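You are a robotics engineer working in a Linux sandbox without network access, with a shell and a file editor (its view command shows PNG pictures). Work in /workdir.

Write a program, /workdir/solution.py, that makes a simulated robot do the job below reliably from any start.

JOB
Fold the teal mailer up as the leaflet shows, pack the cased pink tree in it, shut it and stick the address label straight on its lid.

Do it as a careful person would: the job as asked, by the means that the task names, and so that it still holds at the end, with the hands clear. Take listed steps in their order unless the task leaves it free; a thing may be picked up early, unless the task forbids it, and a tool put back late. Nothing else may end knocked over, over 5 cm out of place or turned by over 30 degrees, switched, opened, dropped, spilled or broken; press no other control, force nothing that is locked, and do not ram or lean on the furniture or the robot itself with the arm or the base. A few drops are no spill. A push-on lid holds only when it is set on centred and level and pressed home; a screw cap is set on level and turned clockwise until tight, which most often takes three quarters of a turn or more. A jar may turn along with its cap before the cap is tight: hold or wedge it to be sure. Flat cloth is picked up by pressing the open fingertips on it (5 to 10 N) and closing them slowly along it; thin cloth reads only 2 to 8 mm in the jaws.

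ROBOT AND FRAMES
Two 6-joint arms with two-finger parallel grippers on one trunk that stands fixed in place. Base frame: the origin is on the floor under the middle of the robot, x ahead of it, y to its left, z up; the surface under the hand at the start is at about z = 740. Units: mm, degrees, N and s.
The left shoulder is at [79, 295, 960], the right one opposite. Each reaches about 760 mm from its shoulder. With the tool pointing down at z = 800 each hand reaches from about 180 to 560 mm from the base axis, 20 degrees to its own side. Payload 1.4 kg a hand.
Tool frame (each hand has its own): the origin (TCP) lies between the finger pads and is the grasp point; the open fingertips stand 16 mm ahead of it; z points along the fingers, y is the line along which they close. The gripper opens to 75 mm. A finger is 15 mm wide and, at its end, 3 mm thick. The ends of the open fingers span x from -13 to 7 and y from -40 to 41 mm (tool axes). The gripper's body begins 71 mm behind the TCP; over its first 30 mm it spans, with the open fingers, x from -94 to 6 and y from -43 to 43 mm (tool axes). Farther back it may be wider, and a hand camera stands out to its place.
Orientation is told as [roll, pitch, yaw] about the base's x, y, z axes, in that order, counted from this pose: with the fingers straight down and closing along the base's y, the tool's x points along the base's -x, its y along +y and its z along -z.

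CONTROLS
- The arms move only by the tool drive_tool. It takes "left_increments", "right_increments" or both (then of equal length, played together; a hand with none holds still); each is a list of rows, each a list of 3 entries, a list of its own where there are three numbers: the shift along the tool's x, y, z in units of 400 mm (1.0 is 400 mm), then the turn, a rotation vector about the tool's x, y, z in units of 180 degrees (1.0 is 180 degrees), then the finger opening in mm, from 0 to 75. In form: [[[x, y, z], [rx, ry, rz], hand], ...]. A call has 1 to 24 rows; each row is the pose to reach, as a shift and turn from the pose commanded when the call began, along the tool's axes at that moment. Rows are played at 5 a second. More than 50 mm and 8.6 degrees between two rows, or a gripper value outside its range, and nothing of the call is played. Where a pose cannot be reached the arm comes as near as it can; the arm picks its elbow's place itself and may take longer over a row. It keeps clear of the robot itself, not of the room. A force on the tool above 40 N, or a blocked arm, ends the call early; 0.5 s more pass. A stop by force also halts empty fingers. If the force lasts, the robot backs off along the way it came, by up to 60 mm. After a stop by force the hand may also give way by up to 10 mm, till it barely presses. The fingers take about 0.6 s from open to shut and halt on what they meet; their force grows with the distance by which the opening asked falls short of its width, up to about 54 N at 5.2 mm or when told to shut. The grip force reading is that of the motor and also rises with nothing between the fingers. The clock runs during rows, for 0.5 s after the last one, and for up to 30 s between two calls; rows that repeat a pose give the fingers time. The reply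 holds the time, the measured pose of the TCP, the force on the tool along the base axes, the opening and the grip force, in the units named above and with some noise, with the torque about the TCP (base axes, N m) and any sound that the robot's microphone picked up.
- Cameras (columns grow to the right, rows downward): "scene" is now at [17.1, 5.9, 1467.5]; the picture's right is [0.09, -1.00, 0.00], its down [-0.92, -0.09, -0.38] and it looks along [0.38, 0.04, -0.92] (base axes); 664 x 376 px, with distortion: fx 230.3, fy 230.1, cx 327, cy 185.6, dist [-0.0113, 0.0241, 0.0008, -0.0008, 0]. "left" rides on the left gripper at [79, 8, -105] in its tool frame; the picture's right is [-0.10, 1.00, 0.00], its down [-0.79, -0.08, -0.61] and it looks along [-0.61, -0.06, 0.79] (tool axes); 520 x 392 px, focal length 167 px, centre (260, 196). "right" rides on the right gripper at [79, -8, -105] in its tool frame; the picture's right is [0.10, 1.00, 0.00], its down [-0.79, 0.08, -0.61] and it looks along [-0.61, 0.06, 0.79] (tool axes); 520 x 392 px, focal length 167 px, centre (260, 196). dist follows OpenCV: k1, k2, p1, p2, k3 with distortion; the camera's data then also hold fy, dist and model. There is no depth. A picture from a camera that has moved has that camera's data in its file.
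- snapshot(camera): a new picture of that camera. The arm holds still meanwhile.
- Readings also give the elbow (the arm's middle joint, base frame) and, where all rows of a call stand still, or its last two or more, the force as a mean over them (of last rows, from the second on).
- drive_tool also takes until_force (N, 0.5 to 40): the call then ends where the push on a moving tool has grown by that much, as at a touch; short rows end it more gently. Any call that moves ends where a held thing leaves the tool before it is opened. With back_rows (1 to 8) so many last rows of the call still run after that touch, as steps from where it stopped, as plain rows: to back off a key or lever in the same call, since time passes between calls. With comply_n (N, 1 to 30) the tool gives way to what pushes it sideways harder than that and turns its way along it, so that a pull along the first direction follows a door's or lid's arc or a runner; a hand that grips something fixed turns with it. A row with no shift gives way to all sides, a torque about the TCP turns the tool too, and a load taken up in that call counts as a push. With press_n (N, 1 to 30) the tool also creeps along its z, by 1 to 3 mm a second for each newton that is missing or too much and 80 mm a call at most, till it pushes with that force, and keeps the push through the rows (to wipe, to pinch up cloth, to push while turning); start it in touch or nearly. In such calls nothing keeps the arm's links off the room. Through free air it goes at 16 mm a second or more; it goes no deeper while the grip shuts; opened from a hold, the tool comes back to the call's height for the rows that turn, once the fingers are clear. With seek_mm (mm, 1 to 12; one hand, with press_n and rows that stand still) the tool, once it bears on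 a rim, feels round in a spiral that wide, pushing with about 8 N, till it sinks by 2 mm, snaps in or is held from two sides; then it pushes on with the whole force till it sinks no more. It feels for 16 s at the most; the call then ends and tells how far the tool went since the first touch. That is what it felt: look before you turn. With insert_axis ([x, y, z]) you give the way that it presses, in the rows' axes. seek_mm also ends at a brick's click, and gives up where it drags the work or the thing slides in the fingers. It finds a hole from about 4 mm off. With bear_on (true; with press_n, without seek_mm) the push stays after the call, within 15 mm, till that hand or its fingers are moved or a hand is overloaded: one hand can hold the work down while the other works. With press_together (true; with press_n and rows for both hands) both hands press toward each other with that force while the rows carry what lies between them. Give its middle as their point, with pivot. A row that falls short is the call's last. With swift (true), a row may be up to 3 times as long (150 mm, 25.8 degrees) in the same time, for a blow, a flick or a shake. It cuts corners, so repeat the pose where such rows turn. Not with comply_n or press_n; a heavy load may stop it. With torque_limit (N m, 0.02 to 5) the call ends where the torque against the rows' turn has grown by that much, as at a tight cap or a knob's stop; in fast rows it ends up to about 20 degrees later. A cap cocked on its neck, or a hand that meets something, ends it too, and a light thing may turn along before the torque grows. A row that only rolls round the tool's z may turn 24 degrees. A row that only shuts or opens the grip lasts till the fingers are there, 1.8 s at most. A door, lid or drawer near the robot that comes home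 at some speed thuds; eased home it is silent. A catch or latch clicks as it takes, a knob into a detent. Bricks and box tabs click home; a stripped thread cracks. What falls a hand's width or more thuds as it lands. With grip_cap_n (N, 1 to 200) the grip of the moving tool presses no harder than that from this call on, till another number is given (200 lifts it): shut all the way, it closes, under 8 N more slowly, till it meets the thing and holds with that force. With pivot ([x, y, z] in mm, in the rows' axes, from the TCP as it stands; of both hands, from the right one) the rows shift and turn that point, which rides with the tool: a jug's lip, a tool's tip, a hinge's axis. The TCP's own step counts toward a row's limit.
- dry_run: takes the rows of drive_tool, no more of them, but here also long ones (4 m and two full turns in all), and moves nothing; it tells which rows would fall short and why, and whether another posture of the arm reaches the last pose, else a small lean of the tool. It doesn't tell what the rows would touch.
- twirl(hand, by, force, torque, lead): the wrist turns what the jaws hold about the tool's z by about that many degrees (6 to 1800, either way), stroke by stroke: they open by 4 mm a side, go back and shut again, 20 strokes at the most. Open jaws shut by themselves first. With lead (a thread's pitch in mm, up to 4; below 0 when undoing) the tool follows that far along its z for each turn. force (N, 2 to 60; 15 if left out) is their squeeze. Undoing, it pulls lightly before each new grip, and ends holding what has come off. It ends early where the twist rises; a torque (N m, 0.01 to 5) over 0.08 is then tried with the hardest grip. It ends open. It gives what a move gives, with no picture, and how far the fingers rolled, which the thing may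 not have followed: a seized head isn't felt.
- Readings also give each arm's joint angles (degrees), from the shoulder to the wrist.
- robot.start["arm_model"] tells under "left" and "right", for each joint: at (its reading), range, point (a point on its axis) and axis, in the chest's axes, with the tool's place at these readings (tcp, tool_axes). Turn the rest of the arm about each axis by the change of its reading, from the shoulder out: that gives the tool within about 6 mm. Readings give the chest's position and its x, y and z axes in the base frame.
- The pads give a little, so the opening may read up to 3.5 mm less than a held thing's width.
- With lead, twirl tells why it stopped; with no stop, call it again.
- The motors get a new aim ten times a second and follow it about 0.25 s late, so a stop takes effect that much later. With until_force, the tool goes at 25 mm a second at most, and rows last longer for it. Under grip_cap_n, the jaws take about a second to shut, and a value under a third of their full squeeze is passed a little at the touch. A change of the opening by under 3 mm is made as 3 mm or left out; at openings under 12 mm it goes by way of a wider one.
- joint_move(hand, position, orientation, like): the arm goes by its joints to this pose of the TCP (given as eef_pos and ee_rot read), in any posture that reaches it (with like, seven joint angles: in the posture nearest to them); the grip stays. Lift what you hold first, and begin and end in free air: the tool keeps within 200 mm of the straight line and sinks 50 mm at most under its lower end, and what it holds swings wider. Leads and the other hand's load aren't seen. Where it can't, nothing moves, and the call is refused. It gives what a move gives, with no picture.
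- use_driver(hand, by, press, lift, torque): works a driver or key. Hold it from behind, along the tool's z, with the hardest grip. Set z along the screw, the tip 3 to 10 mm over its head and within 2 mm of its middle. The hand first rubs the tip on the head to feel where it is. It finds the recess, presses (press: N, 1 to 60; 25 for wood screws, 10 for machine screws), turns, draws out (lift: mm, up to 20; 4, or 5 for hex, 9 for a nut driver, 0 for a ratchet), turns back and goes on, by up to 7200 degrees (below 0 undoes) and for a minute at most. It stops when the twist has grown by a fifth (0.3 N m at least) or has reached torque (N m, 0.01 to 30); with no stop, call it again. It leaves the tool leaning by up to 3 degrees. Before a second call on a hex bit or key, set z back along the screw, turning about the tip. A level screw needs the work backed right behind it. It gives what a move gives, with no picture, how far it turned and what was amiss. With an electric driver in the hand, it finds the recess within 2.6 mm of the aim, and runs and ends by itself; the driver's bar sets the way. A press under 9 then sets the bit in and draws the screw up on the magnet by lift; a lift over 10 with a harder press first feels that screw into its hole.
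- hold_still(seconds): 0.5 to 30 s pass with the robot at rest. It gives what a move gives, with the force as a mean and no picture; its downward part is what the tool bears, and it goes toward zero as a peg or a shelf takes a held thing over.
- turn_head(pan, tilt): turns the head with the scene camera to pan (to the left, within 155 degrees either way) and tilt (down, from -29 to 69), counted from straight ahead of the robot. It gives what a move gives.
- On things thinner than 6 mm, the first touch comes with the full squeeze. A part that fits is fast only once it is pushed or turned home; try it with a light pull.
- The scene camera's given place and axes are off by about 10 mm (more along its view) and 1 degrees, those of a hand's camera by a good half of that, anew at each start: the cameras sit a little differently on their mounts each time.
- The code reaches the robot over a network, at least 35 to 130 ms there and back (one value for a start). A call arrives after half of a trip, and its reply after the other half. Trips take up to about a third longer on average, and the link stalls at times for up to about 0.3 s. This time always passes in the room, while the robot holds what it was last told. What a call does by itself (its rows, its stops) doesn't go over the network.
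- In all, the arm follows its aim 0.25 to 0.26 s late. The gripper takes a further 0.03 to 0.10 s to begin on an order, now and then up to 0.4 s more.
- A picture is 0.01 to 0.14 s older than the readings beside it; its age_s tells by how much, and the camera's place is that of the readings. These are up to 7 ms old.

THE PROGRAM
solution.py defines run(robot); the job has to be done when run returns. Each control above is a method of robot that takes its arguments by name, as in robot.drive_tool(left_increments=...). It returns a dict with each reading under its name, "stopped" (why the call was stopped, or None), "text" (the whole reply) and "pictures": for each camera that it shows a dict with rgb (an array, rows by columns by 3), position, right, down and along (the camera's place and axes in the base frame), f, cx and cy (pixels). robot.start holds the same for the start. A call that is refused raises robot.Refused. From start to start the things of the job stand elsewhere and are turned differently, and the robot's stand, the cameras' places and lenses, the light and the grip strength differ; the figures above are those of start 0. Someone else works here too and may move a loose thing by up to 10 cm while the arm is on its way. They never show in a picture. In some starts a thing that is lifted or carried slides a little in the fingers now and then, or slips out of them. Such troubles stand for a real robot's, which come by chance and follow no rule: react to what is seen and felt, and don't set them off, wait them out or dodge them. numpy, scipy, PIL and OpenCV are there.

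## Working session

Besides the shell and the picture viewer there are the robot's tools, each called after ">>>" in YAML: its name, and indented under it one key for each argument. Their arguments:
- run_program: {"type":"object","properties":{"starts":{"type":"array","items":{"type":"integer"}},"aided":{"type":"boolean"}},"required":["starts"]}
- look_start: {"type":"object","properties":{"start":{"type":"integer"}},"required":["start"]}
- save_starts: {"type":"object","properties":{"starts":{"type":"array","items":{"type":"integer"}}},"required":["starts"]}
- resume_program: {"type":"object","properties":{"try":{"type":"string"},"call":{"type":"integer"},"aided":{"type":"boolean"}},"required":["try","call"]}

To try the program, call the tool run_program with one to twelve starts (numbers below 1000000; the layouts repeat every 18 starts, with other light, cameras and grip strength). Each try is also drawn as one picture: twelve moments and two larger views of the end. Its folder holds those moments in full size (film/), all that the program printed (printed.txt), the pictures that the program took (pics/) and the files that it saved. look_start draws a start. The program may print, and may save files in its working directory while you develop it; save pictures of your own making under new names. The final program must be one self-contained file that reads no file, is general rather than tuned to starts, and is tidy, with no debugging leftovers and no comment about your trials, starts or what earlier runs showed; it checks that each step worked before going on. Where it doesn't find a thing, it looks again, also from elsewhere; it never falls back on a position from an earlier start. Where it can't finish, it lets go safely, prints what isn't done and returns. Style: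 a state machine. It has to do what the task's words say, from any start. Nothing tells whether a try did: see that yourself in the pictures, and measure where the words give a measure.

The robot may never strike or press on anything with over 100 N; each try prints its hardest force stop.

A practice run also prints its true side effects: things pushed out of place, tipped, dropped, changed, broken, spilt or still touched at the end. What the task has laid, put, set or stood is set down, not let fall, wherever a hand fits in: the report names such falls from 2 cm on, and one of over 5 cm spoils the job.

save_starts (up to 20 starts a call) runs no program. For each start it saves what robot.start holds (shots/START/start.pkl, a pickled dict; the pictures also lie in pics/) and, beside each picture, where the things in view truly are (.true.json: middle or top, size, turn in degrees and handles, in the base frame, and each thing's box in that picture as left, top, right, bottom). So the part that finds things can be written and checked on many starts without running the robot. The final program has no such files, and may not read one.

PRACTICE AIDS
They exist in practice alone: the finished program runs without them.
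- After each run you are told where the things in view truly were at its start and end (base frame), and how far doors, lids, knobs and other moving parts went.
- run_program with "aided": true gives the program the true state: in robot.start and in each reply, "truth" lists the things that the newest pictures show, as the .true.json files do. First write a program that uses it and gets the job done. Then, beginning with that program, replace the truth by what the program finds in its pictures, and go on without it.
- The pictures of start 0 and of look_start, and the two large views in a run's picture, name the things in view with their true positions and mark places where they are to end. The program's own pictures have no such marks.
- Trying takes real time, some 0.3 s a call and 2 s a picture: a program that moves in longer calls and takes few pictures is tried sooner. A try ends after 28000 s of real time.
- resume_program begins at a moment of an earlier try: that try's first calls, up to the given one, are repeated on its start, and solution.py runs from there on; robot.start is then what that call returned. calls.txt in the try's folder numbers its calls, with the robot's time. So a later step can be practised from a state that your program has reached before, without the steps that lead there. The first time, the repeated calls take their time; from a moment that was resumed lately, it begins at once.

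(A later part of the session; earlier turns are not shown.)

```bash
cd /workdir; cat src/e_body.py; cat dev/job.py; cat dev/t53.py; cat dev/mall.sh dev/mk.py
```

```text
from contextlib import suppress
from copy import deepcopy
from functools import partial
from operator import attrgetter
from scipy.sparse import csgraph, csr_array
from scipy.spatial.distance import cdist
from dd_room import *

# ---------------------------------------------------------------------------
# Moving the arms to true poses, and looking
# ---------------------------------------------------------------------------

RAISED = np.array([-20, -5, 90, 75, 90, 0.0])   # joint angles of an arm that is high over the table


class Trouble(Exception):
    """A step has not gone as it should."""


class Slip(Trouble):
    """What a hand held has left it."""


class Stroke:
    """Poses for a tool to pass, with its opening and the force that its point `at` exerts at each."""

    def __init__(self, poses, gap=None, force=(0, 0, 0), at=None):
        self.poses, self.at = np.reshape(poses, (-1, 4, 4)), at
        self.gaps = None if gap is None else np.broadcast_to(gap, len(self.poses))
        self.forces = np.broadcast_to(force, (len(self.poses), 3))

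    def end(self):
        return Stroke(self.poses[-1], None if self.gaps is None else self.gaps[-1], self.forces[-1], self.at)


class Arm:
    def __init__(self, hand, start):
        self.hand, self.gap, self.held, self.contact = hand, 75.0, np.zeros((0, 4)), TIP
        self.read(start)
        self.adopt()
        self.given_mount = inv(self.measured) @ View(start['pictures'][hand]).given
        self.mount = self.given_mount

    def read(self, reply):
        R = Rotation.from_euler('xyz', reply[f'{self.hand}_ee_rot'], degrees=True)
        self.measured = shift(reply[f'{self.hand}_eef_pos']) @ spin(R.as_rotvec(degrees=True)) @ DOWN
        self.q = inverse(self.hand, self.measured)
        self.opening = reply[f'{self.hand}_finger_gap']

    def adopt(self):
        """Take the measured pose as the commanded one."""
        self.command, self.goal, self.force, self.lead = self.measured, self.q, np.zeros(3), np.zeros(6)

    @property
    def load(self):
        """Torques of the motors beyond the arm's weight."""
        return STIFFNESS * np.radians(inverse(self.hand, self.command) - self.q)

    def lead_rows(self, goals):
        """How far each joint's command has to be ahead of it, against friction."""
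        leads = []
        for step in np.diff(np.vstack([self.goal, goals]), axis=0):
            moving = abs(step) > 0.02
            self.lead = np.where(moving, np.clip(self.lead + 2 * step, -FRICTION, FRICTION), self.lead)
            leads.append(self.lead)
        return np.array(leads)


def loaded(hand, q, contact, force):
    """The joint commands with which a point of the tool exerts a force while the arm stands at q."""
    torques = (levers(hand, q, apply(forward(hand, q), contact)) @ force[..., None])[..., 0]
    return q + torques * (FLEX + np.degrees(1 / STIFFNESS))


def ball_distance(points, centres, radii):
    flat = points.reshape(-1, 3)
    parts = np.array_split(flat, 1 + len(flat) * len(radii) // 10 ** 6)
    return np.concatenate([(cdist(part, centres) - radii).min(1) for part in parts]).reshape(points.shape[:-1])


def row_count(A, B, pace, turn):
    return int(np.ceil(max(norm(B[:3, 3] - A[:3, 3]) / pace, norm(rotvec(inv(A) @ B)) / turn, 1e-6)))


class Body:
    """The robot together with what is believed about it and the mailer."""

    def __init__(self, robot):
        self.robot, self.belief, self.room = robot, Belief(), None
        self.arms = {hand: Arm(hand, robot.start) for hand in SIDE}
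        self.random, self.clicks, self.shunned = np.random.default_rng(0), 0, []

    def call(self, control, **arguments):
        try:
            reply = getattr(self.robot, control)(**arguments)
        except self.robot.Refused as refusal:
            raise Trouble(f'{control} was refused: {refusal}')
        if 'time_s' in reply:
            for arm in self.arms.values():
                arm.read(reply)
        self.clicks += sum(line.count('click') for line in reply['text'].splitlines() if line.startswith('heard'))
        return reply

    def tool(self, hand):
        arm = self.arms[hand]
        return self.belief.tool(hand, arm.q, arm.load)

    def aim(self, hand):
        return self.belief.tool(hand, self.arms[hand].goal)

    def balls_at(self, hand, q, gap, load=0):
        """Balls that cover an arm and what it holds."""
        (centres, radii), held = self.belief.balls(hand, q, gap, load), self.arms[hand].held
        return np.concatenate([centres, carry(self.belief.tool(hand, q, load), held[:, :3])], -2), np.r_[radii, held[:, 3]]

    def balls(self, hand):
        arm = self.arms[hand]
        return self.balls_at(hand, arm.q, max(arm.opening, 0), arm.load)

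    def wait(self, seconds):
        for part in np.diff(np.linspace(0, seconds, int(np.ceil(seconds / 30)) + 1)):
            self.call('hold_still', seconds=float(part))

    def play(self, tracks, rest=0, **options):
        """Play rows of (joint goals, openings, forces) for one hand or both; returns the replies' text."""
        commands, gaps = {}, {}
        for hand, (goals, openings, forces) in tracks.items():
            arm = self.arms[hand]
            q = loaded(hand, goals, arm.contact, forces) + arm.lead_rows(goals)
            commands[hand] = np.concatenate([[arm.command], forward(hand, np.clip(q, Q_MIN + 1, Q_MAX - 1))])
            gaps[hand] = np.clip(openings, 0, 75)
            arm.goal, arm.gap, arm.force = goals[-1], gaps[hand][-1], forces[-1]
        rows = []
        for i in range(len(goals)):
            count = max(row_count(C[i], C[i + 1], 48, 8.4) for C in commands.values())
            rows += [{hand: (blend(C[i], C[i + 1], (k + 1) / count), gaps[hand][i]) for hand, C in commands.items()}
                     for k in range(count)]
        rows += rest * rows[-1:]
        text = ''
        for first in range(0, len(rows), 24):
            chunk = rows[first:first + 24]
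            for hand in tracks:
                steps = inv(self.arms[hand].command) @ np.array([row[hand][0] for row in chunk])
                options[f'{hand}_increments'] = [
                    [(step[:3, 3] / 400).tolist(), (rotvec(step) / 180).tolist(), float(row[hand][1])]
                    for step, row in zip(steps, chunk)]
            reply = self.call('drive_tool', **options)
            text += reply['text']
            if reply['stopped'] or 'out of reach' in reply['text']:
                for hand in tracks:
                    self.arms[hand].adopt()
                reason = reply['stopped'] or 'out of reach'
                raise (Slip if 'left the tool' in reason else Trouble)(f'a move ended early: {reason}')
            for hand in tracks:
                self.arms[hand].command = chunk[-1][hand][0]
        return text

    def move(self, strokes, sliding=False, **options):
        """Move the tools along straight lines through the poses of their strokes. Where card is meant to be
        sliding in the fingers, a stop for that is passed over."""
        for _ in range(4 * sliding):
            with suppress(Slip):
                return self.trace(strokes, **options)
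            strokes = {hand: stroke.end() for hand, stroke in strokes.items()}
        return self.trace(strokes, **options)

    def trace(self, strokes, pace=20, turn=5, rest=0, **options):
        keys = {}
        for hand, stroke in strokes.items():
            arm = self.arms[hand]
            arm.contact = arm.contact if stroke.at is None else stroke.at
            gaps = np.full(len(stroke.poses), arm.gap) if stroke.gaps is None else stroke.gaps
            keys[hand] = (np.concatenate([[self.aim(hand)], stroke.poses]), np.r_[arm.gap, gaps],
                          np.vstack([arm.force, stroke.forces]))
        parts = {hand: [] for hand in keys}
        for i in range(len(stroke.poses)):
            count = max(max(row_count(poses[i], poses[i + 1], pace, turn), int(norm(forces[i + 1] - forces[i]) / 5))
                        for poses, _, forces in keys.values())
            t = np.arange(1, count + 1) / count
            for hand, (poses, gaps, forces) in keys.items():
                goals = self.belief.joints(hand, blend(poses[i], poses[i + 1], t))
                if joint_margin(goals).min() < -6:
                    raise Trouble(f'the {hand} hand cannot follow its path')
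                parts[hand].append((goals, gaps[i] + t * (gaps[i + 1] - gaps[i]),
                                    forces[i] + t[:, None] * (forces[i + 1] - forces[i])))
        return self.play({hand: [np.concatenate(p) for p in zip(*parts[hand])] for hand in parts}, rest, **options)

    def go(self, hand, poses, gap=None, force=(0, 0, 0), at=None, **options):
        return self.move({hand: Stroke(poses, gap, force, at)}, **options)

    def can_take(self, hand, pose, force):
        """Tells if the command for a pose and a force stays within the joints' range and off the plate."""
        command = loaded(hand, self.belief.joints(hand, pose), TIP, force)
        return joint_margin(command) > 1.5 and (beyond(PLATE, arm_balls(hand, command, 0)[0]) - RADII).min() > 3

    def grip(self, hand, gap, rest=3, **options):
        arm = self.arms[hand]
        return self.play({hand: (arm.goal[None], np.array([gap]), arm.force[None])}, rest, **options)

    def settle(self, hand, pose=None, within=0.8):
        """In free air, trim the command until the fingertips are where they should be."""
        arm = self.arms[hand]
        if pose is not None:
            self.go(hand, pose, rest=1)
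        for _ in range(4):
            if norm(apply(arm.measured, TIP) - apply(forward(hand, arm.goal), TIP)) < within:
                return
            miss = arm.goal - arm.q
            arm.lead = np.clip(arm.lead + miss + 0.5 * FRICTION * np.sign(miss) * (abs(miss) > 0.08), -1.2, 1.2)
            self.grip(hand, arm.gap, rest=1)

    def distances(self, centres, others):
        """Distances of points from the things on the table, the table, the plate and the other arm's balls."""
        table = centres[..., 2] - TABLE
        things = self.room.obstacles(centres) if self.room else table
        return things, table, beyond(PLATE, centres), ball_distance(centres, *others) - 10

    def clearance(self, hand, q, gap):
        """Distances of an arm at the readings q from the mailer, and those other distances."""
        centres, radii = self.balls_at(hand, q, gap)
        card = card_distance(self.belief.box @ folded(self.belief.folds), centres).min(0)
        return (np.stack([card, *self.distances(centres, self.balls(OTHER[hand]))], -2) - radii).min(-1)

    def free_way(self, hand, start, end, gap):
        """Joint angles that lead through free air from one posture to another, by a road map whose roads are
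        checked as they are needed. Near its ends the way may be about as tight as they are."""
        ends = np.array([start, end])
        tight, tools = np.minimum(self.clearance(hand, ends, gap), 25), self.belief.tool(hand, ends)
        marks = np.array([TIP, WRIST_CENTRE])

        def lack(q):
            if not len(q):
                return np.zeros(0)
            away = norm(carry(self.belief.tool(hand, q), marks)[:, None] - carry(tools, marks)).mean(-1)
            needed = np.minimum((tight + away[..., None] / 8).min(1) - 3, 22)
            return np.maximum((needed - self.clearance(hand, q, gap)).max(1), -joint_margin(q))

        def road(a, b):
            return np.linspace(a, b, int(abs(b - a).max() / 1.5) + 2)[1:]

        if lack(road(start, end)).max() <= 0:
            return road(start, end)
        height, lean = grid((15, 40, 90, 150), (0, 0.5, 1)).T[..., None]
        above = shift(0, 0, (1 - lean) * height) @ tools @ shift(0, 0, -lean * height)
        share = np.array([0.15, 0.3, 0.6, 1])[:, None, None]
        nodes = np.vstack([ends, *self.belief.joints(hand, above), *(ends + share * (RAISED - ends)),
                           *(ends + share * (RAISED - ends) * (0, 1, 1, 1, 0, 0))])
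        for allowed in (0, 0, 0, 3, 6, 12):
            nodes = nodes[(lack(nodes) <= allowed) | (np.arange(len(nodes)) < 2)]
            nodes = nodes[np.r_[:min(len(nodes), 40), max(len(nodes) - 40, 40):len(nodes)]]
            lengths, checked = cdist(*2 * [nodes * (1, 1, 1, 0.6, 0.6, 0.4)]) ** 1.2 + 8, set()
            first, second = np.triu_indices(len(nodes), 1)
            for t in (0.5, 0.25, 0.75):
                free = lack(nodes[first] + t * (nodes[second] - nodes[first])) <= allowed
                lengths[first[~free], second[~free]] = lengths[second[~free], first[~free]] = 0
                first, second = first[free], second[free]
            for _ in range(100):
                before, chain = csgraph.dijkstra(lengths, indices=1, return_predecessors=True)[1], [0]
                while chain[-1] not in (1, -9999):
                    chain.append(before[chain[-1]])
                if chain[-1] != 1:
                    break
                for a, b in zip(chain, chain[1:]):
                    if (a, b) not in checked and lack(road(nodes[a], nodes[b])).max() > allowed:
                        lengths[a, b] = lengths[b, a] = 0
                        break
                    checked.add((a, b))
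                else:
                    return np.vstack([road(nodes[a], nodes[b]) for a, b in zip(chain, chain[1:])])
            seeds = ends[self.random.integers(2, size=80)]
            seeds += self.random.random((80, 1)) ** 2 * (nodes[self.random.integers(len(nodes), size=80)] - seeds)
            steps = self.random.normal((0, -0.4, -0.4, 0, 0, 0), 1, seeds.shape) * self.random.uniform(2, 15, (80, 1))
            nodes = np.vstack([nodes, seeds + steps])
        raise Trouble(f'no free way for the {hand} hand')

    def travel(self, hand, pose, gap=None):
        """Take a hand through free air to a pose, slowly where it passes near things."""
        arm = self.arms[hand]
        gap = arm.gap if gap is None else gap
        start, end = arm.goal, self.belief.joints(hand, pose)
        if joint_margin(end) < 0:
            raise Trouble(f'the {hand} hand cannot reach its place')
        if gap < arm.gap - 3:
            self.grip(hand, gap, rest=2)
        q = self.free_way(hand, start, end, arm.opening if len(arm.held) else arm.gap)
        tools = forward(hand, np.vstack([start, q]))
        haste = np.clip(self.clearance(hand, q, arm.gap)[:, :2].min(1) / 45, 0.3, 1)
        effort = np.cumsum(np.maximum(norm(np.diff(tools[:, :3, 3], axis=0)) / 36,
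                                      norm(rotvec(inv(tools[:-1]) @ tools[1:])) / 8) / haste)
        marks = np.linspace(0, effort[-1], int(effort[-1]) + 2)[1:]
        q = vec(*[np.interp(marks, np.r_[0, effort], column) for column in np.vstack([start, q]).T])
        self.play({hand: (q, np.full(len(q), arm.gap), np.zeros((len(q), 3)))}, rest=1)
        if gap != arm.gap:
            self.grip(hand, gap, rest=2)

    def snapshot(self, camera):
        return View(self.call('snapshot', camera=camera)['pictures'][camera])

    def camera(self, name, view, x=None):
        """The true pose of the camera that took a picture just now."""
        if name == 'scene':
            return self.belief.scene(view.given, x)
        arm = self.arms[name]
        return self.belief.tool(name, inverse(name, view.given @ inv(arm.given_mount)), arm.load, x) @ arm.mount

    def both_arms(self):
        return tuple(np.concatenate(part) for part in zip(*map(self.balls, SIDE)))

    def sight(self, name, view):
        riding = np.concatenate([np.full(len(self.balls(hand)[1]), hand == name) for hand in SIDE])
        return view, partial(self.camera, name, view), np.repeat((0.3, 0.03) if name == 'scene' else (0.7, 0.15), 3), riding

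    def look(self, *cameras, guesses=(), views=None):
        """Learn from the pictures of these cameras if the mailer fits them. Each guess (crease angles by name)
        is tried too. A poor fit is tried again with more doubt. A panel that is not seen is sought, if a guess
        names it or all cameras are looking."""
        views = views or {name: self.snapshot(name) for name in cameras}
        sights, balls, belief = [self.sight(*item) for item in views.items()], self.both_arms(), self.belief
        belief.doubt()

        def attempt(guess, doubt=0, first=None, handicap=8):
            trial = deepcopy(belief)
            trial.doubt(doubt)
            trial.x = trial.x if first is None else first.copy()
            for crease, angle in guess.items():
                trial.expect_fold(crease, angle, 7)
            for _ in range(3):
                fit = trial.fit(sights, balls)
                moved, trial.x = abs(fit.x - trial.x).max(), fit.x
                if moved < 3:
                    break
            fit.merit -= handicap
            return fit

        by_merit = attrgetter('merit')
        best = max([attempt({}, handicap=0), *map(attempt, guesses)], key=by_merit)
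        for doubt in (6, 15, 40):
            if best.share < 0.72:
                best = max(best, attempt({}, doubt, handicap=20), key=by_merit)
        named = np.array([len(views) > 2 or any(panel.name in guess for guess in guesses) for panel in PANELS])
        sought = belief.locked | (abs(belief.folds) < 2) | ~named
        while best.share > 0.35 and sought.sum() < len(PANELS) and (suspects := best.suspects(~sought)):
            sought[suspects[0]] = True
            angle = best.scan(suspects[0])
            if abs(angle - best.folds[suspects[0]]) > 5:
                best = max(best, attempt({PANELS[suspects[0]].name: angle}, 2, best.x, 14), key=by_merit)
        if best.good:
            belief.x, belief.P = best.x, best.P
        return best
"logging wrapper round the whole job"
from h import *
import h, l_job, traceback
from l_job import *
VERB[0]=0
def ypr(M): return Rotation.from_matrix((M@DOWN)[...,:3,:3]).as_euler('ZXY',degrees=True)[...,[0,2,1]].round().astype(int).tolist()
def mock(b): return getattr(b.robot.r,'mock',0) is True
def wrapm(cls,name,post=None,pre=None):
    f=getattr(cls,name)
    def g(s,*a,**k):
        t=time.time()
        if pre: pre(s,*a)
        r=f(s,*a,**k)
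        if post: post(s,r,time.time()-t,*a)
        return r
    setattr(cls,name,g)
wrapm(Mover,'best_spot',lambda s,r,t,*a:print('  spot',SPOTS[r],f'{t:.0f}s'))
wrapm(Mover,'arrange',lambda s,p,t,*a:print('  use',p.hand[0]+p.side[0],f'{p.slack:.0f}',ypr(p.local[[1,-1]]),*(('hold',p.holder.path.touching[0],int(p.holder.path.gaps[0]),f'{p.holder.slack:.0f}') if p.holder else ()),'at',spot(s.belief.box).round(),f'{t:.0f}s'))
wrapm(Mover,'advance',lambda s,r,t,B:print('  advance',s.robot.n,len(B),r,spot(s.belief.box).round(),f'{t:.0f}s'))
wrapm(CaseHandler,'move_case',lambda s,r,t,P:print('  case to',spot(P).round(),s.robot.truth.get('cased pink tree',{}).get('centre')))
def wrench(b,h,point):
    "force and moment that the tool exerts at a point, from the joints' deflection"
    a=b.arms[h]; L=levers(h,a.q,apply(forward(h,a.q),point)); L2=[levers(h,a.q,apply(forward(h,a.q),point)+1000*e)-L for e in np.eye(3)]
    return np.linalg.solve(np.c_[L,np.stack([L2[1][:,2],L2[2][:,0],L2[0][:,1]],1)],a.load)
def fm(v,d=0): return ' '.join(f'{x:.{d}f}' for x in v)
def st(b,h):
    at=b.arms[h].contact; I=inv(b.belief.box); M=I@b.tool(h); A=I@b.aim(h); w=wrench(b,h,at); R=I[:3,:3]
    return f"{b.robot.n} {h[0]} [{fm(apply(M,at),1)}] err [{fm(apply(M,at)-apply(A,at),1)}] rot [{fm(rotvec(M@inv(A)))}] F [{fm(R@w[:3])}] gap {b.arms[h].gap:.0f}>{b.arms[h].opening} {b.robot.last[h+'_grasp_force']:.0f}N"
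def log(*a):
    with open('log.txt','a') as f: print(*a,file=f)
_play=Body.play; WATCH=[]; ECHO=[0]
def play(s,tracks,*a,**k):
    fr=sys._getframe(1); names=[]
    while fr and len(names)<2:
        if fr.f_code.co_name not in ('go','move','trace','grip','follow','braced','g','<lambda>'): names.append(fr.f_code.co_name)
        fr=fr.f_back
    try: return _play(s,tracks,*a,**k)
    finally:
        if not mock(s):
            for h in tracks:
                t=st(s,h)+' '+'<'.join(names); log(t)
                if ECHO[0] and names[0] not in('travel','settle'): print(t)
            if names[0] not in('travel','settle'):
                for c in WATCH: s.snapshot(c)
Body.play=play
def spy(b,hand,point,direction,dist=(90,130,170),avoid=None):
    "put a hand where its camera sees a point of the mailer from about a direction"
    P=apply(b.belief.box,point); D=unit(b.belief.box[:3,:3]@np.array(direction,float)); rng=np.random.default_rng(0); N=40000
    d=unit(D+.35*rng.normal(size=(N,3))); T=posed((0,0,0),rng.uniform(-180,180,N),rng.uniform(-75,75,N),rng.uniform(-75,75,N))
    C=T@b.arms[hand].mount; r=rng.choice(dist,N); T=shift(P+d*r[:,None]-C[:,:3,3])@T; C=T@b.arms[hand].mount
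    u=apply(inv(C),P); x,y=u[:,0]/u[:,2],u[:,1]/u[:,2]; q=b.belief.joints(hand,T)
    k=np.flatnonzero((u[:,2]>0)&(abs(x)<1.2)&(y>-.95)&(y<.6)&((y<-.3)|(abs(x)>.7))&(joint_margin(q)>4))
    cl=b.clearance(hand,q[k],75).min(-1)
    if avoid: cl=np.minimum(cl,(ball_distance(b.belief.balls(hand,q[k],75)[0],*avoid)-RADII).min(-1)-10)
    k=k[cl>12]; k=k[np.argmax(d[k]@D-r[k]/1000)]; print('spy',d[k]@D,r[k]); b.travel(hand,T[k],75)
def line(b):
    R=b.robot; T=R.truth; B=b.belief; out=[]
    tru={short(n):t['now'] for n,t in T.items() if 'now' in t and n in R.fresh}
    for p,a,l in zip(PANELS,B.folds,B.locked):
        n=short(p.name); t=tru.get(n); old=SEEN.get(n,(0,0))
        if abs(a-old[0])>3 or t is not None and abs(t-old[1])>3: out.append(f"{n} {'?' if t is None else round(t)}/{a:.0f}"); SEEN[n]=(a,old[1] if t is None else t)
    m=T.get('teal mailer') if 'teal mailer' in R.fresh else None
    return ' '.join(out)+(f" | box {m['centre'][0]:.0f} {m['centre'][1]:.0f} {wrap(m['yaw']+90):.0f}"+(f" TILT {m['tilt']}" if m['tilt']>1 else '') if m else ' |')+' est '+' '.join(f'{v:.0f}' for v in spot(B.box))
SEEN={}; STOP=[None]
class Halt(BaseException): pass
def logged(state):
    w=state.work
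    def g(b):
        if state.name==STOP[0]: save(b); raise Halt
        n,t=b.robot.n,time.time(); save(b); r='TROUBLE'
        try: r=w(b); return r
        finally:
            log('##',b.robot.n,state.name,r)
            if b.robot.n>n or r is not True: print(f'{n}-{b.robot.n} [{b.index}] {state.name}: {r} |',line(b),f'{time.time()-t:.0f}s',flush=True)
    state.work=g
for s in STATES: logged(s)
def save(b):
    if mock(b): return
    R=b.robot; b.robot=None; pickle.dump(b,open(f'ck{R.n}.pkl','wb')); b.robot=R
def go(b,stop=None):
    STOP[0]=stop
    try: b.run()
    except Halt: print('halt',b.robot.n)
def resume(robot,run,n,index=None,stop=None):
    b=ready(robot,run,n,index); go(b,stop); return b
def ready(robot,run,n,index=None):
    b=load(robot,run,n)
    if run<'096': B=b.belief; B.anchor=B.anchor@nudge(B.x[B.BOX]); B.x[B.BOX]=0
    if not isinstance(b,Job): b.__class__=Job; b.failures=Counter(); b.doubts=[]
    b.failures=Counter(); b.clicks=getattr(b,'clicks',0); b.shunned=[]; b.redo=set()
    if not hasattr(b.belief,'locked'): b.belief.locked=np.arange(len(PANELS))==0
    for s in SIDE: b.belief.locked[INDEX[s+' top']]=True
    for a in b.arms.values(): a.held=getattr(a,'held',np.zeros((0,4)))
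    if getattr(b,'room',None) is None:
        _,name,v,_,_=pickle.load(open(glob.glob(f'/workdir/runs/{run}*/scene1.pkl')[0],'rb')); b.room=Room(v,b.camera(name,v))
    if index is not None: b.index=index if isinstance(index,int) else [s.name for s in STATES].index(index)
    if mock(b):
        b.see=lambda n,c:b.room.tree; b.seek=lambda n:True; b.see_label=lambda:b.room.feeder
        b.packed=lambda:b.room.tree is None or norm((inv(b.belief.box)@b.room.tree)[:2,3])<20
        b.label_on_lid=lambda c=iter([False]+9*[True]):next(c)
        f=Hands.close_side; 
        for s in STATES:
            if getattr(s,'act',None) is f: s.act=lambda j,p:f(j,p) or True
    return b
def run(robot): go(Job(Logged(robot)))
from job import *
b=ready(Mock(),'049_start0',42,2)
f=creased(np.zeros(len(PANELS)),front=80,left_inner=24,right_inner=24,back=62)
p=wall_poke(f,'back'); passing=p.folds[1::2]
sp=np.flatnonzero((SPOTS[:,2]%20==0)&(abs(SPOTS[:,2])<=40)&(SPOTS[:,0]%40==0)&(SPOTS[:,1]%40==0)&(SPOTS[:,0]>=320)&(SPOTS[:,0]<=480)&(SPOTS[:,1]<200))
b.room.tree=None
W=p.leeway(b,'left','left',BOXES[sp]); print(len(sp),'worker ok',(W>1).sum())
for gap in (0,40,50,60):
  for pt in ((-25,115),(-25,128),(-25,138),(-15,138),(-35,120),(-45,115),(-40,138)):
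    try: h=hold_path(f,[(*pt,CARD)],['bottom','left outer'],20,passing=passing,gap=gap)
    except Exception as e: print(gap,pt,'none'); continue
    L=h.leeway(b,'right','right',BOXES[sp]); k=h.slack[0]>=0
    print(gap,pt,h.slack.shape[1],k.sum(),h.slack.max().round(1),'spots',(L>1).sum(),((L>1)&(W>1)).sum(),ypr(h.poses[1,k][:4]) if k.any() else '')
#!/bin/bash
export OMP_NUM_THREADS=1 OPENBLAS_NUM_THREADS=1
# the job on the mock robot for the calibrated layouts
cd /workdir/dev
for L in "$@"; do python3 mk.py 049_start$L $(ls ../runs/049_start$L/ck*.pkl | grep -o 'ck[0-9]*' | tr -d ck) 2 > ../w/m$L.txt 2>&1; done
"python3 mk.py RUN N INDEX [stop]: the job on the mock robot from a checkpoint"
from job import *
a=sys.argv; os.makedirs('/tmp/mock',exist_ok=True); os.chdir('/tmp/mock')
resume(Mock(),a[1],int(a[2]),int(a[3]) if len(a)>3 else None,a[4] if len(a)>4 else None)
```

```bash
cd /workdir; cat runs/103_start7/printed.txt | cut -c1-200; echo; cat runs/103_start5/printed.txt | cut -c1-200
```

```text
0-16 [0] find where the cameras sit: True |  | box 450 137 -102 est 0 0 0 15s
16-42 [1] survey the table: True |  | box 450 137 -102 est 451 150 -100 42s
  case to [650. 445.  30.] [657.0, 423.0, 760.0]
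42-86 [2] make room: True |  | box 450 137 -102 est 452 150 -100 59s
  spot [380.  80.  20.] 27s
  advance 116 11 False [396. 113. -59.] 75s
  advance 149 8 False [359.  82. -16.] 49s
  advance 177 4 True [379.  77.  19.] 47s
  use ll 2 [[0, -1, -2], [0, -1, 47]] at [381.  77.  20.] 224s
  STOP 206 stopped in row 3 (left hand): the held thing left the tool; the commanded pose is now the measured one
86-214 [3] lift the left edge: True | Linner 24/23 | box 379 65 19 est 382 75 20 289s
  use rr 2 [[0, -10, 3], [0, -10, -47]] at [382.  75.  20.] 0s
  STOP 241 stopped in row 3 (right hand): the held thing left the tool; the commanded pose is now the measured one
214-249 [4] lift the right edge: True | Rinner ?/24 | box 379 67 19 est 382 76 20 70s
  use ll 2 [[-90, -1, 3], [-90, -1, -47]] hold bottom 7 at [382.  76.  20.] 3s
249-290 [5] crease the front wall: False | Ltop 0/3 Linner 24/20 | box 381 68 18 est 383 77 19 102s
  use ll 2 [[-90, -1, 3], [-90, -1, -47]] hold bottom 7 at [383.  77.  19.] 4s
  STOP 321 stopped in row 4 (left hand): the held thing left the tool; the commanded pose is now the measured one
290-331 [5] crease the front wall: False | front ?/24 | box 381 68 18 est 384 78 19 122s
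  use ll 2 [[-90, -17, 3], [-90, -17, -47]] hold bottom 7 at [384.  78.  19.] 3s
331-371 [5] crease the front wall: True | front ?/51 | box 382 69 18 est 385 78 19 105s
  use ll 18 [[-90, -25, 15], [-90, -25, 4]] at [385.  78.  19.] 0s
371-390 [6] raise the front wall: True | front ?/81 | box 384 67 18 est 387 76 19 74s
  use ll 2 [[-86, -1, -2], [-86, -1, 47]] hold bottom 7 at [387.  76.  19.] 4s
390-427 [7] crease the back wall: False |  | box 382 65 20 est 386 76 22 102s
  use ll 2 [[-86, -1, -2], [-86, -1, 47]] hold bottom 7 at [386.  76.  22.] 3s
427-472 [7] crease the back wall: True | back ?/14 | box 382 64 22 est 386 75 23 111s
  use ll 10 [[-27, -10, -62], [-77, -64, -28]] hold bottom 6 at [386.  75.  23.] 15s
472-511 [8] raise the back wall: False | back ?/49 Lwing 7/8 | box 377 64 24 est 381 74 25 123s
  use ll 3 [[-79, -38, -39], [-87, -44, -14]] hold bottom 7 at [381.  74.  25.] 10s
511-551 [8] raise the back wall: True | back ?/66 Lwing 4/4 | box 377 64 24 est 381 74 25 123s
  use ll 4 [[-15, 20, -60], [-15, 20, -60]] hold bottom 6 at [381.  74.  25.] 4s
551-584 [9] set the back wall: True | back ?/84 Lbear ?/-5 Rbear ?/-4 | box 376 64 24 est 379 74 26 80s
  use ll 2 [[15, 30, -30], [60, 10, -40]] hold bottom 7 at [379.  74.  26.] 2s
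584-615 [10] fold in the left back ear: True | back ?/76 Lbear ?/78 | box 376 64 24 est 379 73 26 73s
  use ll 0 [[-120, 10, 20], [-135, -40, 20]] hold bottom 7 at [379.  73.  26.] 3s
615-646 [11] fold in the left front ear: True | front ?/76 Lfear ?/77 | box 376 64 24 est 379 73 26 81s
  spot [440.  40. -20.] 8s
  advance 663 5 True [440.  40. -20.] 43s
  use rr 2 [[-15, 30, 30], [-15, -20, 50]] hold bottom 7 at [440.  39. -20.] 65s
646-699 [12] fold in the right back ear: True | front ?/81 Lfear 77/77 Rbear ?/83 | box 436 28 -21 est 440 39 -20 149s
  use rr 0 [[-45, -10, 50], [-30, 10, 50]] hold bottom 7 at [440.  39. -20.] 3s
699-730 [13] fold in the right front ear: True | front ?/76 Rfear ?/79 | box 436 28 -21 est 440 39 -20 85s
  use rr 3 [[0, 20, 60], [0, 20, 60]] hold front 9 at [440.  39. -20.] 3s
730-768 [14] straighten the back wall: True | front ?/81 back ?/85 | box 439 28 -22 est 443 39 -20 109s
  use ll 0 [[0, -22, -58], [0, -22, 2]] hold front 6 at [443.  39. -20.] 0s
768-810 [15] crease the top of the left side: True | back ?/81 Louter ?/22 Ltop 52/61 Linner 20/12 | box 440 27 -21 est 444 38 -20 197s
  use ll 5 [[0, -40, -42], [0, -40, 0]] hold front 6 at [444.  38. -20.] 0s
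  STOP 844 stopped in row 3 (left hand): the held thing left the tool; the commanded pose is now the measured one
  STOP 847 stopped in row 3 (left hand): the held thing left the tool; the commanded pose is now the measured one
  !! 854 heard: click, click
810-866 [16] close the left side: True | front ?/89 back ?/86 Lfear 90/90 Lbear ?/89 Louter ?/90 Ltop 79/80 Linner ?/100 Rinner 25/26 | box 443 29 -21 est 447 40 -19 209s
866-866 [17] press the left side home: True |  | box 443 29 -21 est 447 40 -19 0s
  spot [460. 180.  30.] 5s
  advance 885 7 True [460. 180.  30.] 45s
  use rr 2 [[0, -28, 58], [0, -28, -2]] hold front 2 at [463. 177.  30.] 56s
866-937 [18] crease the top of the right side: True | Rfear ?/84 Rbear ?/78 Router ?/21 Rtop ?/53 Rinner ?/13 | box 460 161 28 est 461 174 29 266s
  use rr 1 [[0, -40, 42], [0, -40, 0]] hold front 8 at [461. 174.  29.] 0s
  STOP 969 stopped in row 3 (right hand): the held thing left the tool; the commanded pose is now the measured one
937-1024 [19] close the right side: True | Rfear ?/89 Rbear ?/89 Router ?/90 Rtop ?/79 Rinner ?/99 | box 450 155 27 est 453 168 29 413s
  use lr 15 [[-90, -4, 10], [-90, -4, 10]] at [453. 168.  29.] 0s
  !! 1034 heard: click, click
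1024-1039 [20] press the right side home: True |  | box 450 155 27 est 452 168 28 22s
  spot [340.  20.  30.] 7s
  advance 1058 7 True [340.  20.  30.] 43s
  use ll 3 [[-90, -30, 0], [-90, -30, 0]] at [342.  26.  30.] 58s
  case to [342.  26. 120.] [334.0, 18.0, 763.0]
1039-1086 [21] pack the tree: True |  | box 337 15 29 est 342 26 30 112s
  use rr 0 [[-30, -20, 10], [-30, -30, 10]] hold lid 1 at [342.  26.  30.] 3s
   fit 1121 right 0.59 180
1086-1129 [22] bend the tuck flap: True | tuck 64/70 | box 335 15 28 est 340 25 29 160s
  use ll 3 [[30, 40, -40], [30, -10, -50]] hold tuck 7 at [340.  25.  29.] 2s
1129-1170 [23] bend the left wing: True | Lwing 91/87 | box 334 15 28 est 339 24 29 116s
  use rr 0 [[-75, 50, 40], [-90, 40, 40]] hold tuck 2 at [339.  24.  29.] 1s
   fit 1186 right 0.57 107
1170-1214 [24] bend the right wing: True | Rwing ?/87 | box 334 14 27 est 339 24 29 124s
  spot [380.  20.  30.] 3s
   fit 1217 left 0.49 131
  advance 1234 3 True [380.  20.  30.] 43s
1214-1238 [25] line the mailer up: True |  | box 374 7 28 est 379 18 30 53s
  use ll 7 [[-90, -28, -25], [-90, -28, 2]] at [379.  18.  30.] 0s
1238-1271 [26] shut the lid: True | back ?/91 lid ?/90 tuck ?/89 Louter 90/90 Linner 100/100 | box 378 9 28 est 383 21 30 72s
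   fit 1294 left 0.55 23
1271-1309 [27] lay the label on the lid: True |  | est 383 21 30 130s
1309-1335 [28] press the label down: True |  | est 383 21 30 38s
The mailer is folded, packed, shut and labelled.

0-16 [0] find where the cameras sit: True |  | box 355 7 -18 est 0 0 0 17s
16-47 [1] survey the table: True |  | box 355 7 -18 est 352 4 -18 50s
  case to [636. 370.  45.] [636.0, 370.0, 760.0]
47-70 [2] make room: True |  | box 355 7 -18 est 352 4 -18 35s
  use ll 2 [[0, -1, -2], [0, -1, 47]] at [352.   4. -18.] 0s
70-102 [3] lift the left edge: True | Ltop ?/11 Linner 24/11 | box 354 3 -18 est 351 1 -18 58s
  use rr 2 [[0, -1, 2], [0, -1, -47]] at [351.   1. -18.] 0s
  STOP 127 stopped in row 3 (right hand): the held thing left the tool; the commanded pose is now the measured one
102-135 [4] lift the right edge: True | Rinner 24/27 | box 355 6 -18 est 352 3 -18 55s
  use rr 2 [[90, -1, -2], [90, -1, 47]] hold bottom 7 at [352.   3. -18.] 5s
135-176 [5] crease the front wall: False | front ?/24 Ltop ?/7 Linner 24/17 Rtop ?/-3 | box 357 6 -17 est 354 4 -17 105s
  use rr 2 [[90, -17, -2], [90, -17, 47]] hold bottom 7 at [354.   4. -17.] 4s
176-217 [5] crease the front wall: True | front ?/43 | box 358 5 -16 est 354 3 -16 120s
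  use rr 8 [[90, -25, -15], [90, -25, -4]] at [354.   3. -16.] 0s
217-238 [6] raise the front wall: True | front ?/81 | box 358 13 -16 est 355 11 -16 79s
  use rr 2 [[86, -1, 2], [86, -1, -47]] hold bottom 7 at [355.  11. -16.] 4s
238-283 [7] crease the back wall: True | back ?/13 | box 356 15 -18 est 352 12 -18 122s
  spot [380. 120. -10.] 19s
  advance 302 5 True [380. 120. -10.] 54s
  use rr 8 [[26, -14, 62], [83, -73, 15]] hold bottom 6 at [379. 118. -10.] 122s
283-327 [8] raise the back wall: TROUBLE | back 14/14 | box 385 121 -8 est 379 119 -10 165s
raise the back wall: the fingers have missed the card
  use rr -0 [[25, -13, 62], [83, -73, 16]] hold bottom 6 at [381. 119.  -8.] 14s
338-380 [8] raise the back wall: True | back ?/63 Rinner ?/30 Rwing ?/5 | box 378 120 -10 est 376 119 -10 155s
  use rr 1 [[-15, 40, 50], [-15, 30, 50]] hold bottom 6 at [376. 119. -10.] 4s
380-413 [9] set the back wall: False | front ?/62 Linner 24/24 Rfear ?/6 | box 353 125 -20 est 349 123 -20 93s
  use rr 3 [[0, 40, 50], [0, 30, 50]] hold bottom 6 at [349. 123. -20.] 4s
  STOP 436 stopped in row 3 (right hand): the force on the tool passed its limit at 40 N (the readings are from after the stop); the commanded pose is now the measured one
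413-436 [9] set the back wall: TROUBLE | front ?/83 back 61/61 Ltop 1/10 Linner 24/17 Rfear ?/15 Rwing 5/5 | box 329 132 -30 est 348 123 -20 56s
set the back wall: a move ended early: stopped in row 3 (right hand): the force on the tool passed its limit at 40 N (the readings are from after the stop); the commanded pose is now the measured one
  use rr 4 [[30, 20, 60], [30, 20, 60]] hold bottom 6 at [324. 130. -30.] 4s
448-478 [9] set the back wall: False | Linner 24/12 Rfear ?/-5 Rtop ?/8 Rinner ?/14 | box 302 143 -42 est 297 142 -42 89s
  spot [400. -20.  20.] 9s
  advance 497 9 True [400. -20.  20.] 58s
  use ll 0 [[-45, -10, -60], [15, 0, -60]] hold bottom 7 at [402. -17.  21.] 83s
478-532 [10] fold in the left back ear: True | back ?/54 Lbear ?/78 Ltop ?/2 Linner 24/24 Rfear -1/-2 Rtop ?/2 Rinner 24/23 | box 405 -15 21 est 402 -17 21 157s
  use ll 2 [[-135, 0, 30], [-150, -40, 40]] hold bottom 7 at [402. -17.  21.] 3s
532-565 [11] fold in the left front ear: True | front ?/75 lid ?/-3 Lfear ?/79 Ltop ?/-4 Linner 24/27 | box 405 -15 20 est 401 -17 21 88s
  spot [420.  80. -30.] 8s
  advance 582 6 True [420.  80. -30.] 47s
  use rr 2 [[45, 0, 60], [0, -20, 50]] hold bottom 7 at [418.  79. -30.] 70s
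565-621 [12] fold in the right back ear: True | front ?/81 back ?/50 Lfear 78/78 Rbear ?/85 | box 416 86 -33 est 411 83 -33 139s
  use rr 2 [[150, 10, -20], [150, -40, -40]] hold bottom 7 at [411.  83. -33.] 3s
621-652 [13] fold in the right front ear: True | front ?/77 Ltop 1/1 Rfear ?/77 | box 416 86 -33 est 412 83 -33 87s
652-652 [14] straighten the back wall: TROUBLE |  | box 416 86 -33 est 412 83 -33 8s
straighten the back wall: there is no place where the hands can do it
  spot [460. -40. -20.] 2s
  advance 674 6 True [460. -40. -20.] 34s
  use ll 0 [[0, -22, -58], [0, -22, 2]] hold front 6 at [462. -39. -20.] 42s
655-724 [15] crease the top of the left side: True | front ?/81 back ?/54 lid ?/-6 Louter ?/24 Ltop ?/29 Linner ?/45 Rinner 24/26 | box 464 -34 -19 est 461 -36 -19 240s
  use ll 6 [[0, -40, -42], [0, -40, 0]] hold front 6 at [461. -36. -19.] 0s
  STOP 773 stopped in row 2 (left hand): the force on the tool passed its limit at 64 N (the readings are from after the stop); the commanded pose is now the measured one
724-773 [16] close the left side: TROUBLE | front 90/91 back 60/50 lid ?/-1 Lfear 89/85 Lbear 93/75 Louter 88/12 Ltop 48/40 Linner 22/36 Rfear 75/78 Rbear 83/85 Rwing ?/9 | box 466 -36 -20 est 459 -37
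close the left side: a move ended early: stopped in row 2 (left hand): the force on the tool passed its limit at 64 N (the readings are from after the stop); the commanded pose is now the measured one
  use ll 17 [[0, -40, -42], [0, -40, 0]] hold front 6 at [462. -38. -20.] 0s
784-883 [16] close the left side: False | front ?/81 back ?/64 lid ?/-4 Lfear ?/91 Louter ?/36 Ltop ?/64 Linner ?/27 Rwing ?/4 | box 456 -14 -16 est 453 -16 -16 469s
  use ll 17 [[0, -40, -42], [0, -40, 0]] hold front 6 at [453. -16. -16.] 0s
883-981 [16] close the left side: False | Lfear ?/79 Louter ?/42 Ltop ?/75 Linner ?/63 Rinner 24/19 | box 455 0 -13 est 453 -2 -14 476s
  use ll 17 [[0, -40, -42], [0, -40, 0]] hold front 6 at [453.  -2. -14.] 0s
981-1076 [16] close the left side: False | tuck ?/3 Lbear ?/71 Louter ?/35 Ltop 28/69 Linner 58/22 Rtop ?/12 Rinner 24/13 | box 445 20 -9 est 442 18 -10 491s
Not done: close the left side; press the left side home; crease the top of the right side; close the right side; press the right side home; pack the tree; bend the tuck flap; bend the left wing; bend 
```

```bash
cd /workdir; cat dev/h.py; cat dev/build.py; cat src/head.txt
```

```text
"development harness: logging, checkpoints, truth"
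import sys,pickle,os,time,glob,copy; sys.path[:0]=['/workdir/src','/workdir/dev']
from e_body import *
import e_body
np.set_printoptions(precision=1,suppress=True,linewidth=220)
class Logged:
    def __init__(s,robot,n=0): s.r=robot; s.n=n; s.start=robot.start; s.Refused=robot.Refused; s.truth={}; s.last=robot.start; s.note(robot.start); s.t0=time.time(); s.fresh=[]
    def note(s,r):
        s.fresh=[t['name'] for t in r.get('truth',[])]+(s.fresh if r.get('pictures') and s.__dict__.get('seen') else []); s.seen=bool(r.get('pictures'))
        for t in r.get('truth',[]): s.truth[t['name']]=t
    def __getattr__(s,k):
        f=getattr(s.r,k)
        def g(**a):
            s.n+=1; r=f(**a); s.note(r)
            if 'time_s' in r: s.last=r
            for l in r['text'].split('\n'):
                if any(w in l for w in('reach','sound','heard','click','thud')): print('  !!',s.n,l[:200])
            if r.get('stopped'): print('  STOP',s.n,r['stopped'])
            return r
        return g
def short(n): return n.replace('teal mailer ','').replace('left ','L').replace('right ','R').replace(' wall','').replace('wall ','').replace(' flap','').replace('lid wing','wing').replace('front ear','fear').replace('back ear','bear')
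def tr(b,tag=''):
    R=b.robot; T=R.truth; B=b.belief
    est={short(p.name):a for p,a in zip(PANELS,B.folds)}
    tru={short(n):(t['now'],n in R.fresh) for n,t in T.items() if 'now' in t}
    if ONLY: print(R.n,tag,'|',*[f"{n} {tru[n][0]:.0f}" for n in ONLY if n in tru],*([] if not (m:=T.get('teal mailer')) else [f"box {m['centre'][0]:.0f} {m['centre'][1]:.0f} {wrap(m['yaw']+90):.0f} t{m['tilt']}"])); return
    s=' '.join(f"{n} {tru[n][0]:.0f}/{a:.0f}" if tru.get(n,(0,0))[1] else f"{n} ?/{a:.0f}" for n,a in est.items() if max(abs(tru[n][0]) if tru.get(n,(0,0))[1] else 0,abs(a))>2.5)
    m=T.get('teal mailer') if 'teal mailer' in R.fresh else None
    print(R.n,tag,'|',s,'|',(f"box {m['centre']} {wrap(m['yaw']+90):.0f} tilt {m['tilt']}" if m else ''),'est',spot(B.box))
def tip(b,h,tag='',at=TIP):
    M=inv(b.belief.box)@b.tool(h); A=inv(b.belief.box)@b.aim(h); r=b.robot.last
    print(b.robot.n,tag,h[0],'tip',apply(M,at),'err',apply(M,at)-apply(A,at),'F',np.array(r.get(h+'_mean force',r[h+'_ft_force'])),'gap',r[h+'_finger_gap'],r[h+'_grasp_force'])
def draw(fit,z=2):
    ims=[]; k=0
    for r in fit.rims:
        im=cv2.resize(r.view.rgb[...,::-1].clip(0,255).astype(np.uint8),None,fx=z,fy=z,interpolation=cv2.INTER_CUBIC)
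        for u,g,l in zip(r.pixels,fit.agrees[k:],r.is_line): cv2.circle(im,tuple(int(v) for v in (u+.5)*z),1 if z>1 else 0,((255,255,255) if l else (0,255,255)) if g else (255,0,255) if l else (0,0,255),-1)
        k+=len(r.panel); ims.append(np.pad(im,((0,392*z-len(im)),(0,0),(0,0))))
    return np.hstack(ims)
_look=Body.look
def look(s,*cameras,guesses=(),views=None):
    R=s.robot
    if not isinstance(R,Logged): return _look(s,*cameras,guesses=guesses,views=views)
    if getattr(R.r,'mock',0) is True: return NoFit()
    views=views or {c:s.snapshot(c) for c in cameras}
    room=s.room; s.robot=s.room=None; pickle.dump((s,None,views,R.truth,R.fresh,list(guesses)),open(f'fit{R.n:03d}.pkl','wb')); s.robot=R; s.room=room
    t=time.process_time(); f=_look(s,guesses=guesses,views=views)
    cv2.imwrite(f'fit{R.n:03d}.jpg',draw(f))
    with open('log.txt','a') as o: print(R.n,'LOOK',*views,f'{f.share:.2f}',f.agrees.sum(),f'{time.process_time()-t:.1f}s',errs(s.belief,R.truth,R.fresh),file=o)
    if f.share<.6: print('   fit',R.n,*views,f'{f.share:.2f}',f.agrees.sum())
    return f
def errs(B,T,fresh,least=3):
    tru={short(n):t['now'] for n,t in T.items() if 'now' in t and n in fresh}
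    return ' '.join(f"{n} {'?' if t is None else round(t)}/{a:.0f}" for p,a in zip(PANELS,B.folds) for n in [short(p.name)] for t in [tru.get(n)] if max(abs(a),abs(t or 0))>least)+' box '+' '.join(f'{v:.0f}' for v in spot(B.box))
VERB=[1]
Body.look=look
def mark(b,tag=''):
    if getattr(b.robot.r,'mock',0) is True: return
    R=b.robot; b.robot=None; pickle.dump(b,open(f'ck{R.n}.pkl','wb')); b.robot=R; print('## mark',R.n,tag,f"t={R.last.get('time_s',0):.0f} real={time.time()-R.t0:.0f}")
def load(robot,run,n):
    f=glob.glob(f'/workdir/runs/{run}*/ck{n}.pkl')+glob.glob(f'/workdir/runs/{run}*/fit{n:03d}.pkl'); b=pickle.load(open(f[0],'rb'))
    if isinstance(b,tuple): b=b[0]
    b.robot=Logged(robot,n); return b
Arm.contact=TIP
class Refused(Exception): pass
class Mock:
    "perfectly tracking robot without pictures"
    Refused=Refused; mock=True; case=False
    def __init__(s): s.start=pickle.load(open('/workdir/shots/8/start.pkl','rb')); s.t=0; s.rows=[]; s.b=None; s.cmd={h:Arm(h,s.start).command for h in SIDE}; s.gap={h:75 for h in SIDE}
    def reply(s):
        r={'time_s':s.t,'stopped':None,'text':''}
        for h in SIDE:
            M=s.cmd[h]
            if s.b and norm(s.b.arms[h].force)>0: M=forward(h,s.b.arms[h].goal)
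            r.update({h+'_eef_pos':M[:3,3],h+'_ee_rot':Rotation.from_matrix((M@DOWN)[:3,:3]).as_euler('xyz',degrees=True),h+'_finger_gap':max(s.gap[h],50 if s.case else 2.2),h+'_ft_force':[0,0,0],h+'_grasp_force':0})
        return r
    def hold_still(s,seconds): s.t+=seconds; return s.reply()
    def turn_head(s,**k): return s.reply()
    def snapshot(s,camera):
        p=dict(s.start['pictures'][camera])
        if camera in SIDE:
            C=s.cmd[camera]@Arm(camera,s.start).given_mount; p.update(position=C[:3,3],right=C[:3,0],down=C[:3,1],along=C[:3,2])
        return {'pictures':{camera:p},'text':''}
    def drive_tool(s,**k):
        if 'grip_cap_n' in k: s.case=k['grip_cap_n'] in (18,14)
        for h in SIDE:
            R=k.get(h+'_increments')
            if not R: continue
            assert len(R)<=24
            M=np.array([s.cmd[h]@shift(np.array(r[0])*400)@spin(np.array(r[1])*180) for r in R]); q=inverse(h,M)
            c,rad=arm_balls(h,q,np.array([r[2] for r in R])); d=((c@PLATE[:,:3].T+PLATE[:,3]).max(-1)-rad).min()
            if s.b:
                cl=s.b.clearance(h,s.b.arms[h].goal,R[-1][2])
                if cl[1:3].min()<-2 or cl[4]<-8: print('  MOCK clear',h,cl)
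            if joint_margin(q).min()<1.5 or d<3: print('  MOCK limit',h,joint_margin(q).min().round(1),'plate',d.round(1),q[joint_margin(q).argmin()])
            s.cmd[h]=M[-1]; s.gap[h]=R[-1][2]
        s.t+=.2*len(R or k.get('left_increments'))+.5; return s.reply()
class NoFit:
    share=1.;good=True;agrees=np.ones(99,bool);rims=None;change=np.zeros(23);gain=np.zeros((59,23));prior=spread=np.eye(23)
    def support(s,n): return 50,50
_load=load
def load(robot,run,n):
    b=_load(robot,run,n)
    if getattr(robot,'mock',0) is True: robot.b=b; robot.cmd={h:b.arms[h].command for h in SIDE}
    return b
def sol(mod): open('/workdir/solution.py','w').write(f"import sys; sys.path.insert(0,'/workdir/dev')\nfrom {mod} import run\n")
def upgrade(b,cls): b.__class__=cls; return b
def snap(b,tag=''): b.snapshot('scene'); tr(b,tag)
ONLY=[]

_vi=View.__init__
def vi(s,p): _vi(s,p); s.pic=p
View.__init__=vi
View.__getstate__=lambda s:{'pic':s.pic} if hasattr(s,'pic') else s.__dict__
View.__setstate__=lambda s,d:vi(s,d['pic']) if len(d)==1 else s.__dict__.update(d)
"join the sources into one self-contained solution.py"
import re,sys
ORDER='a_geom b_mailer c_sight d_belief dd_room e_body f_plan g_paths h_hands j_mover i_case k_label l_job'.split()
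imports,parts=set(),[]
for m in ORDER:
    lines=open(f'/workdir/src/{m}.py').read().split('\n')
    body=[]
    for l in lines:
        if re.match(r'(import|from) ',l):
            if l.split()[1] not in ORDER: imports.add(l)
        else: body.append(l)
    parts.append('\n'.join(body).strip('\n'))
def merged(ls):
    plain=sorted(l for l in ls if l.startswith('import')); froms={}
    for l in ls:
        if l.startswith('from'):
            m,n=re.match(r'from (\S+) import (.*)',l).groups(); froms.setdefault(m,set()).update(n.split(', '))
    return plain+[f"from {m} import {', '.join(sorted(n))}" for m,n in sorted(froms.items())]
third=[l for l in imports if re.search(r'cv2|numpy|scipy',l)]
head=open('/workdir/src/head.txt').read().strip('\n')
text=head+'\n\n'+'\n'.join(merged(imports-set(third)))+'\n\n'+'\n'.join(merged(third))+'\n\n'+'\n\n\n'.join(parts)+'\n'
open(sys.argv[1] if len(sys.argv)>1 else '/workdir/solution.py','w').write(text); print(len(text.split('\n')),'lines')
"""Folds the teal mailer, packs the cased pink tree, shuts the lid and sticks the address label on it.

A model of the mailer's creased blank is fitted to the pictures. That gives its place and every crease
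angle, and it shows how the soft arms truly stand. For each fold the program chooses a hand, a way to turn
it and a place on the table that leave enough room, and afterwards it looks whether the fold has taken.
The state machine at the end of the file lists the steps.
"""
```

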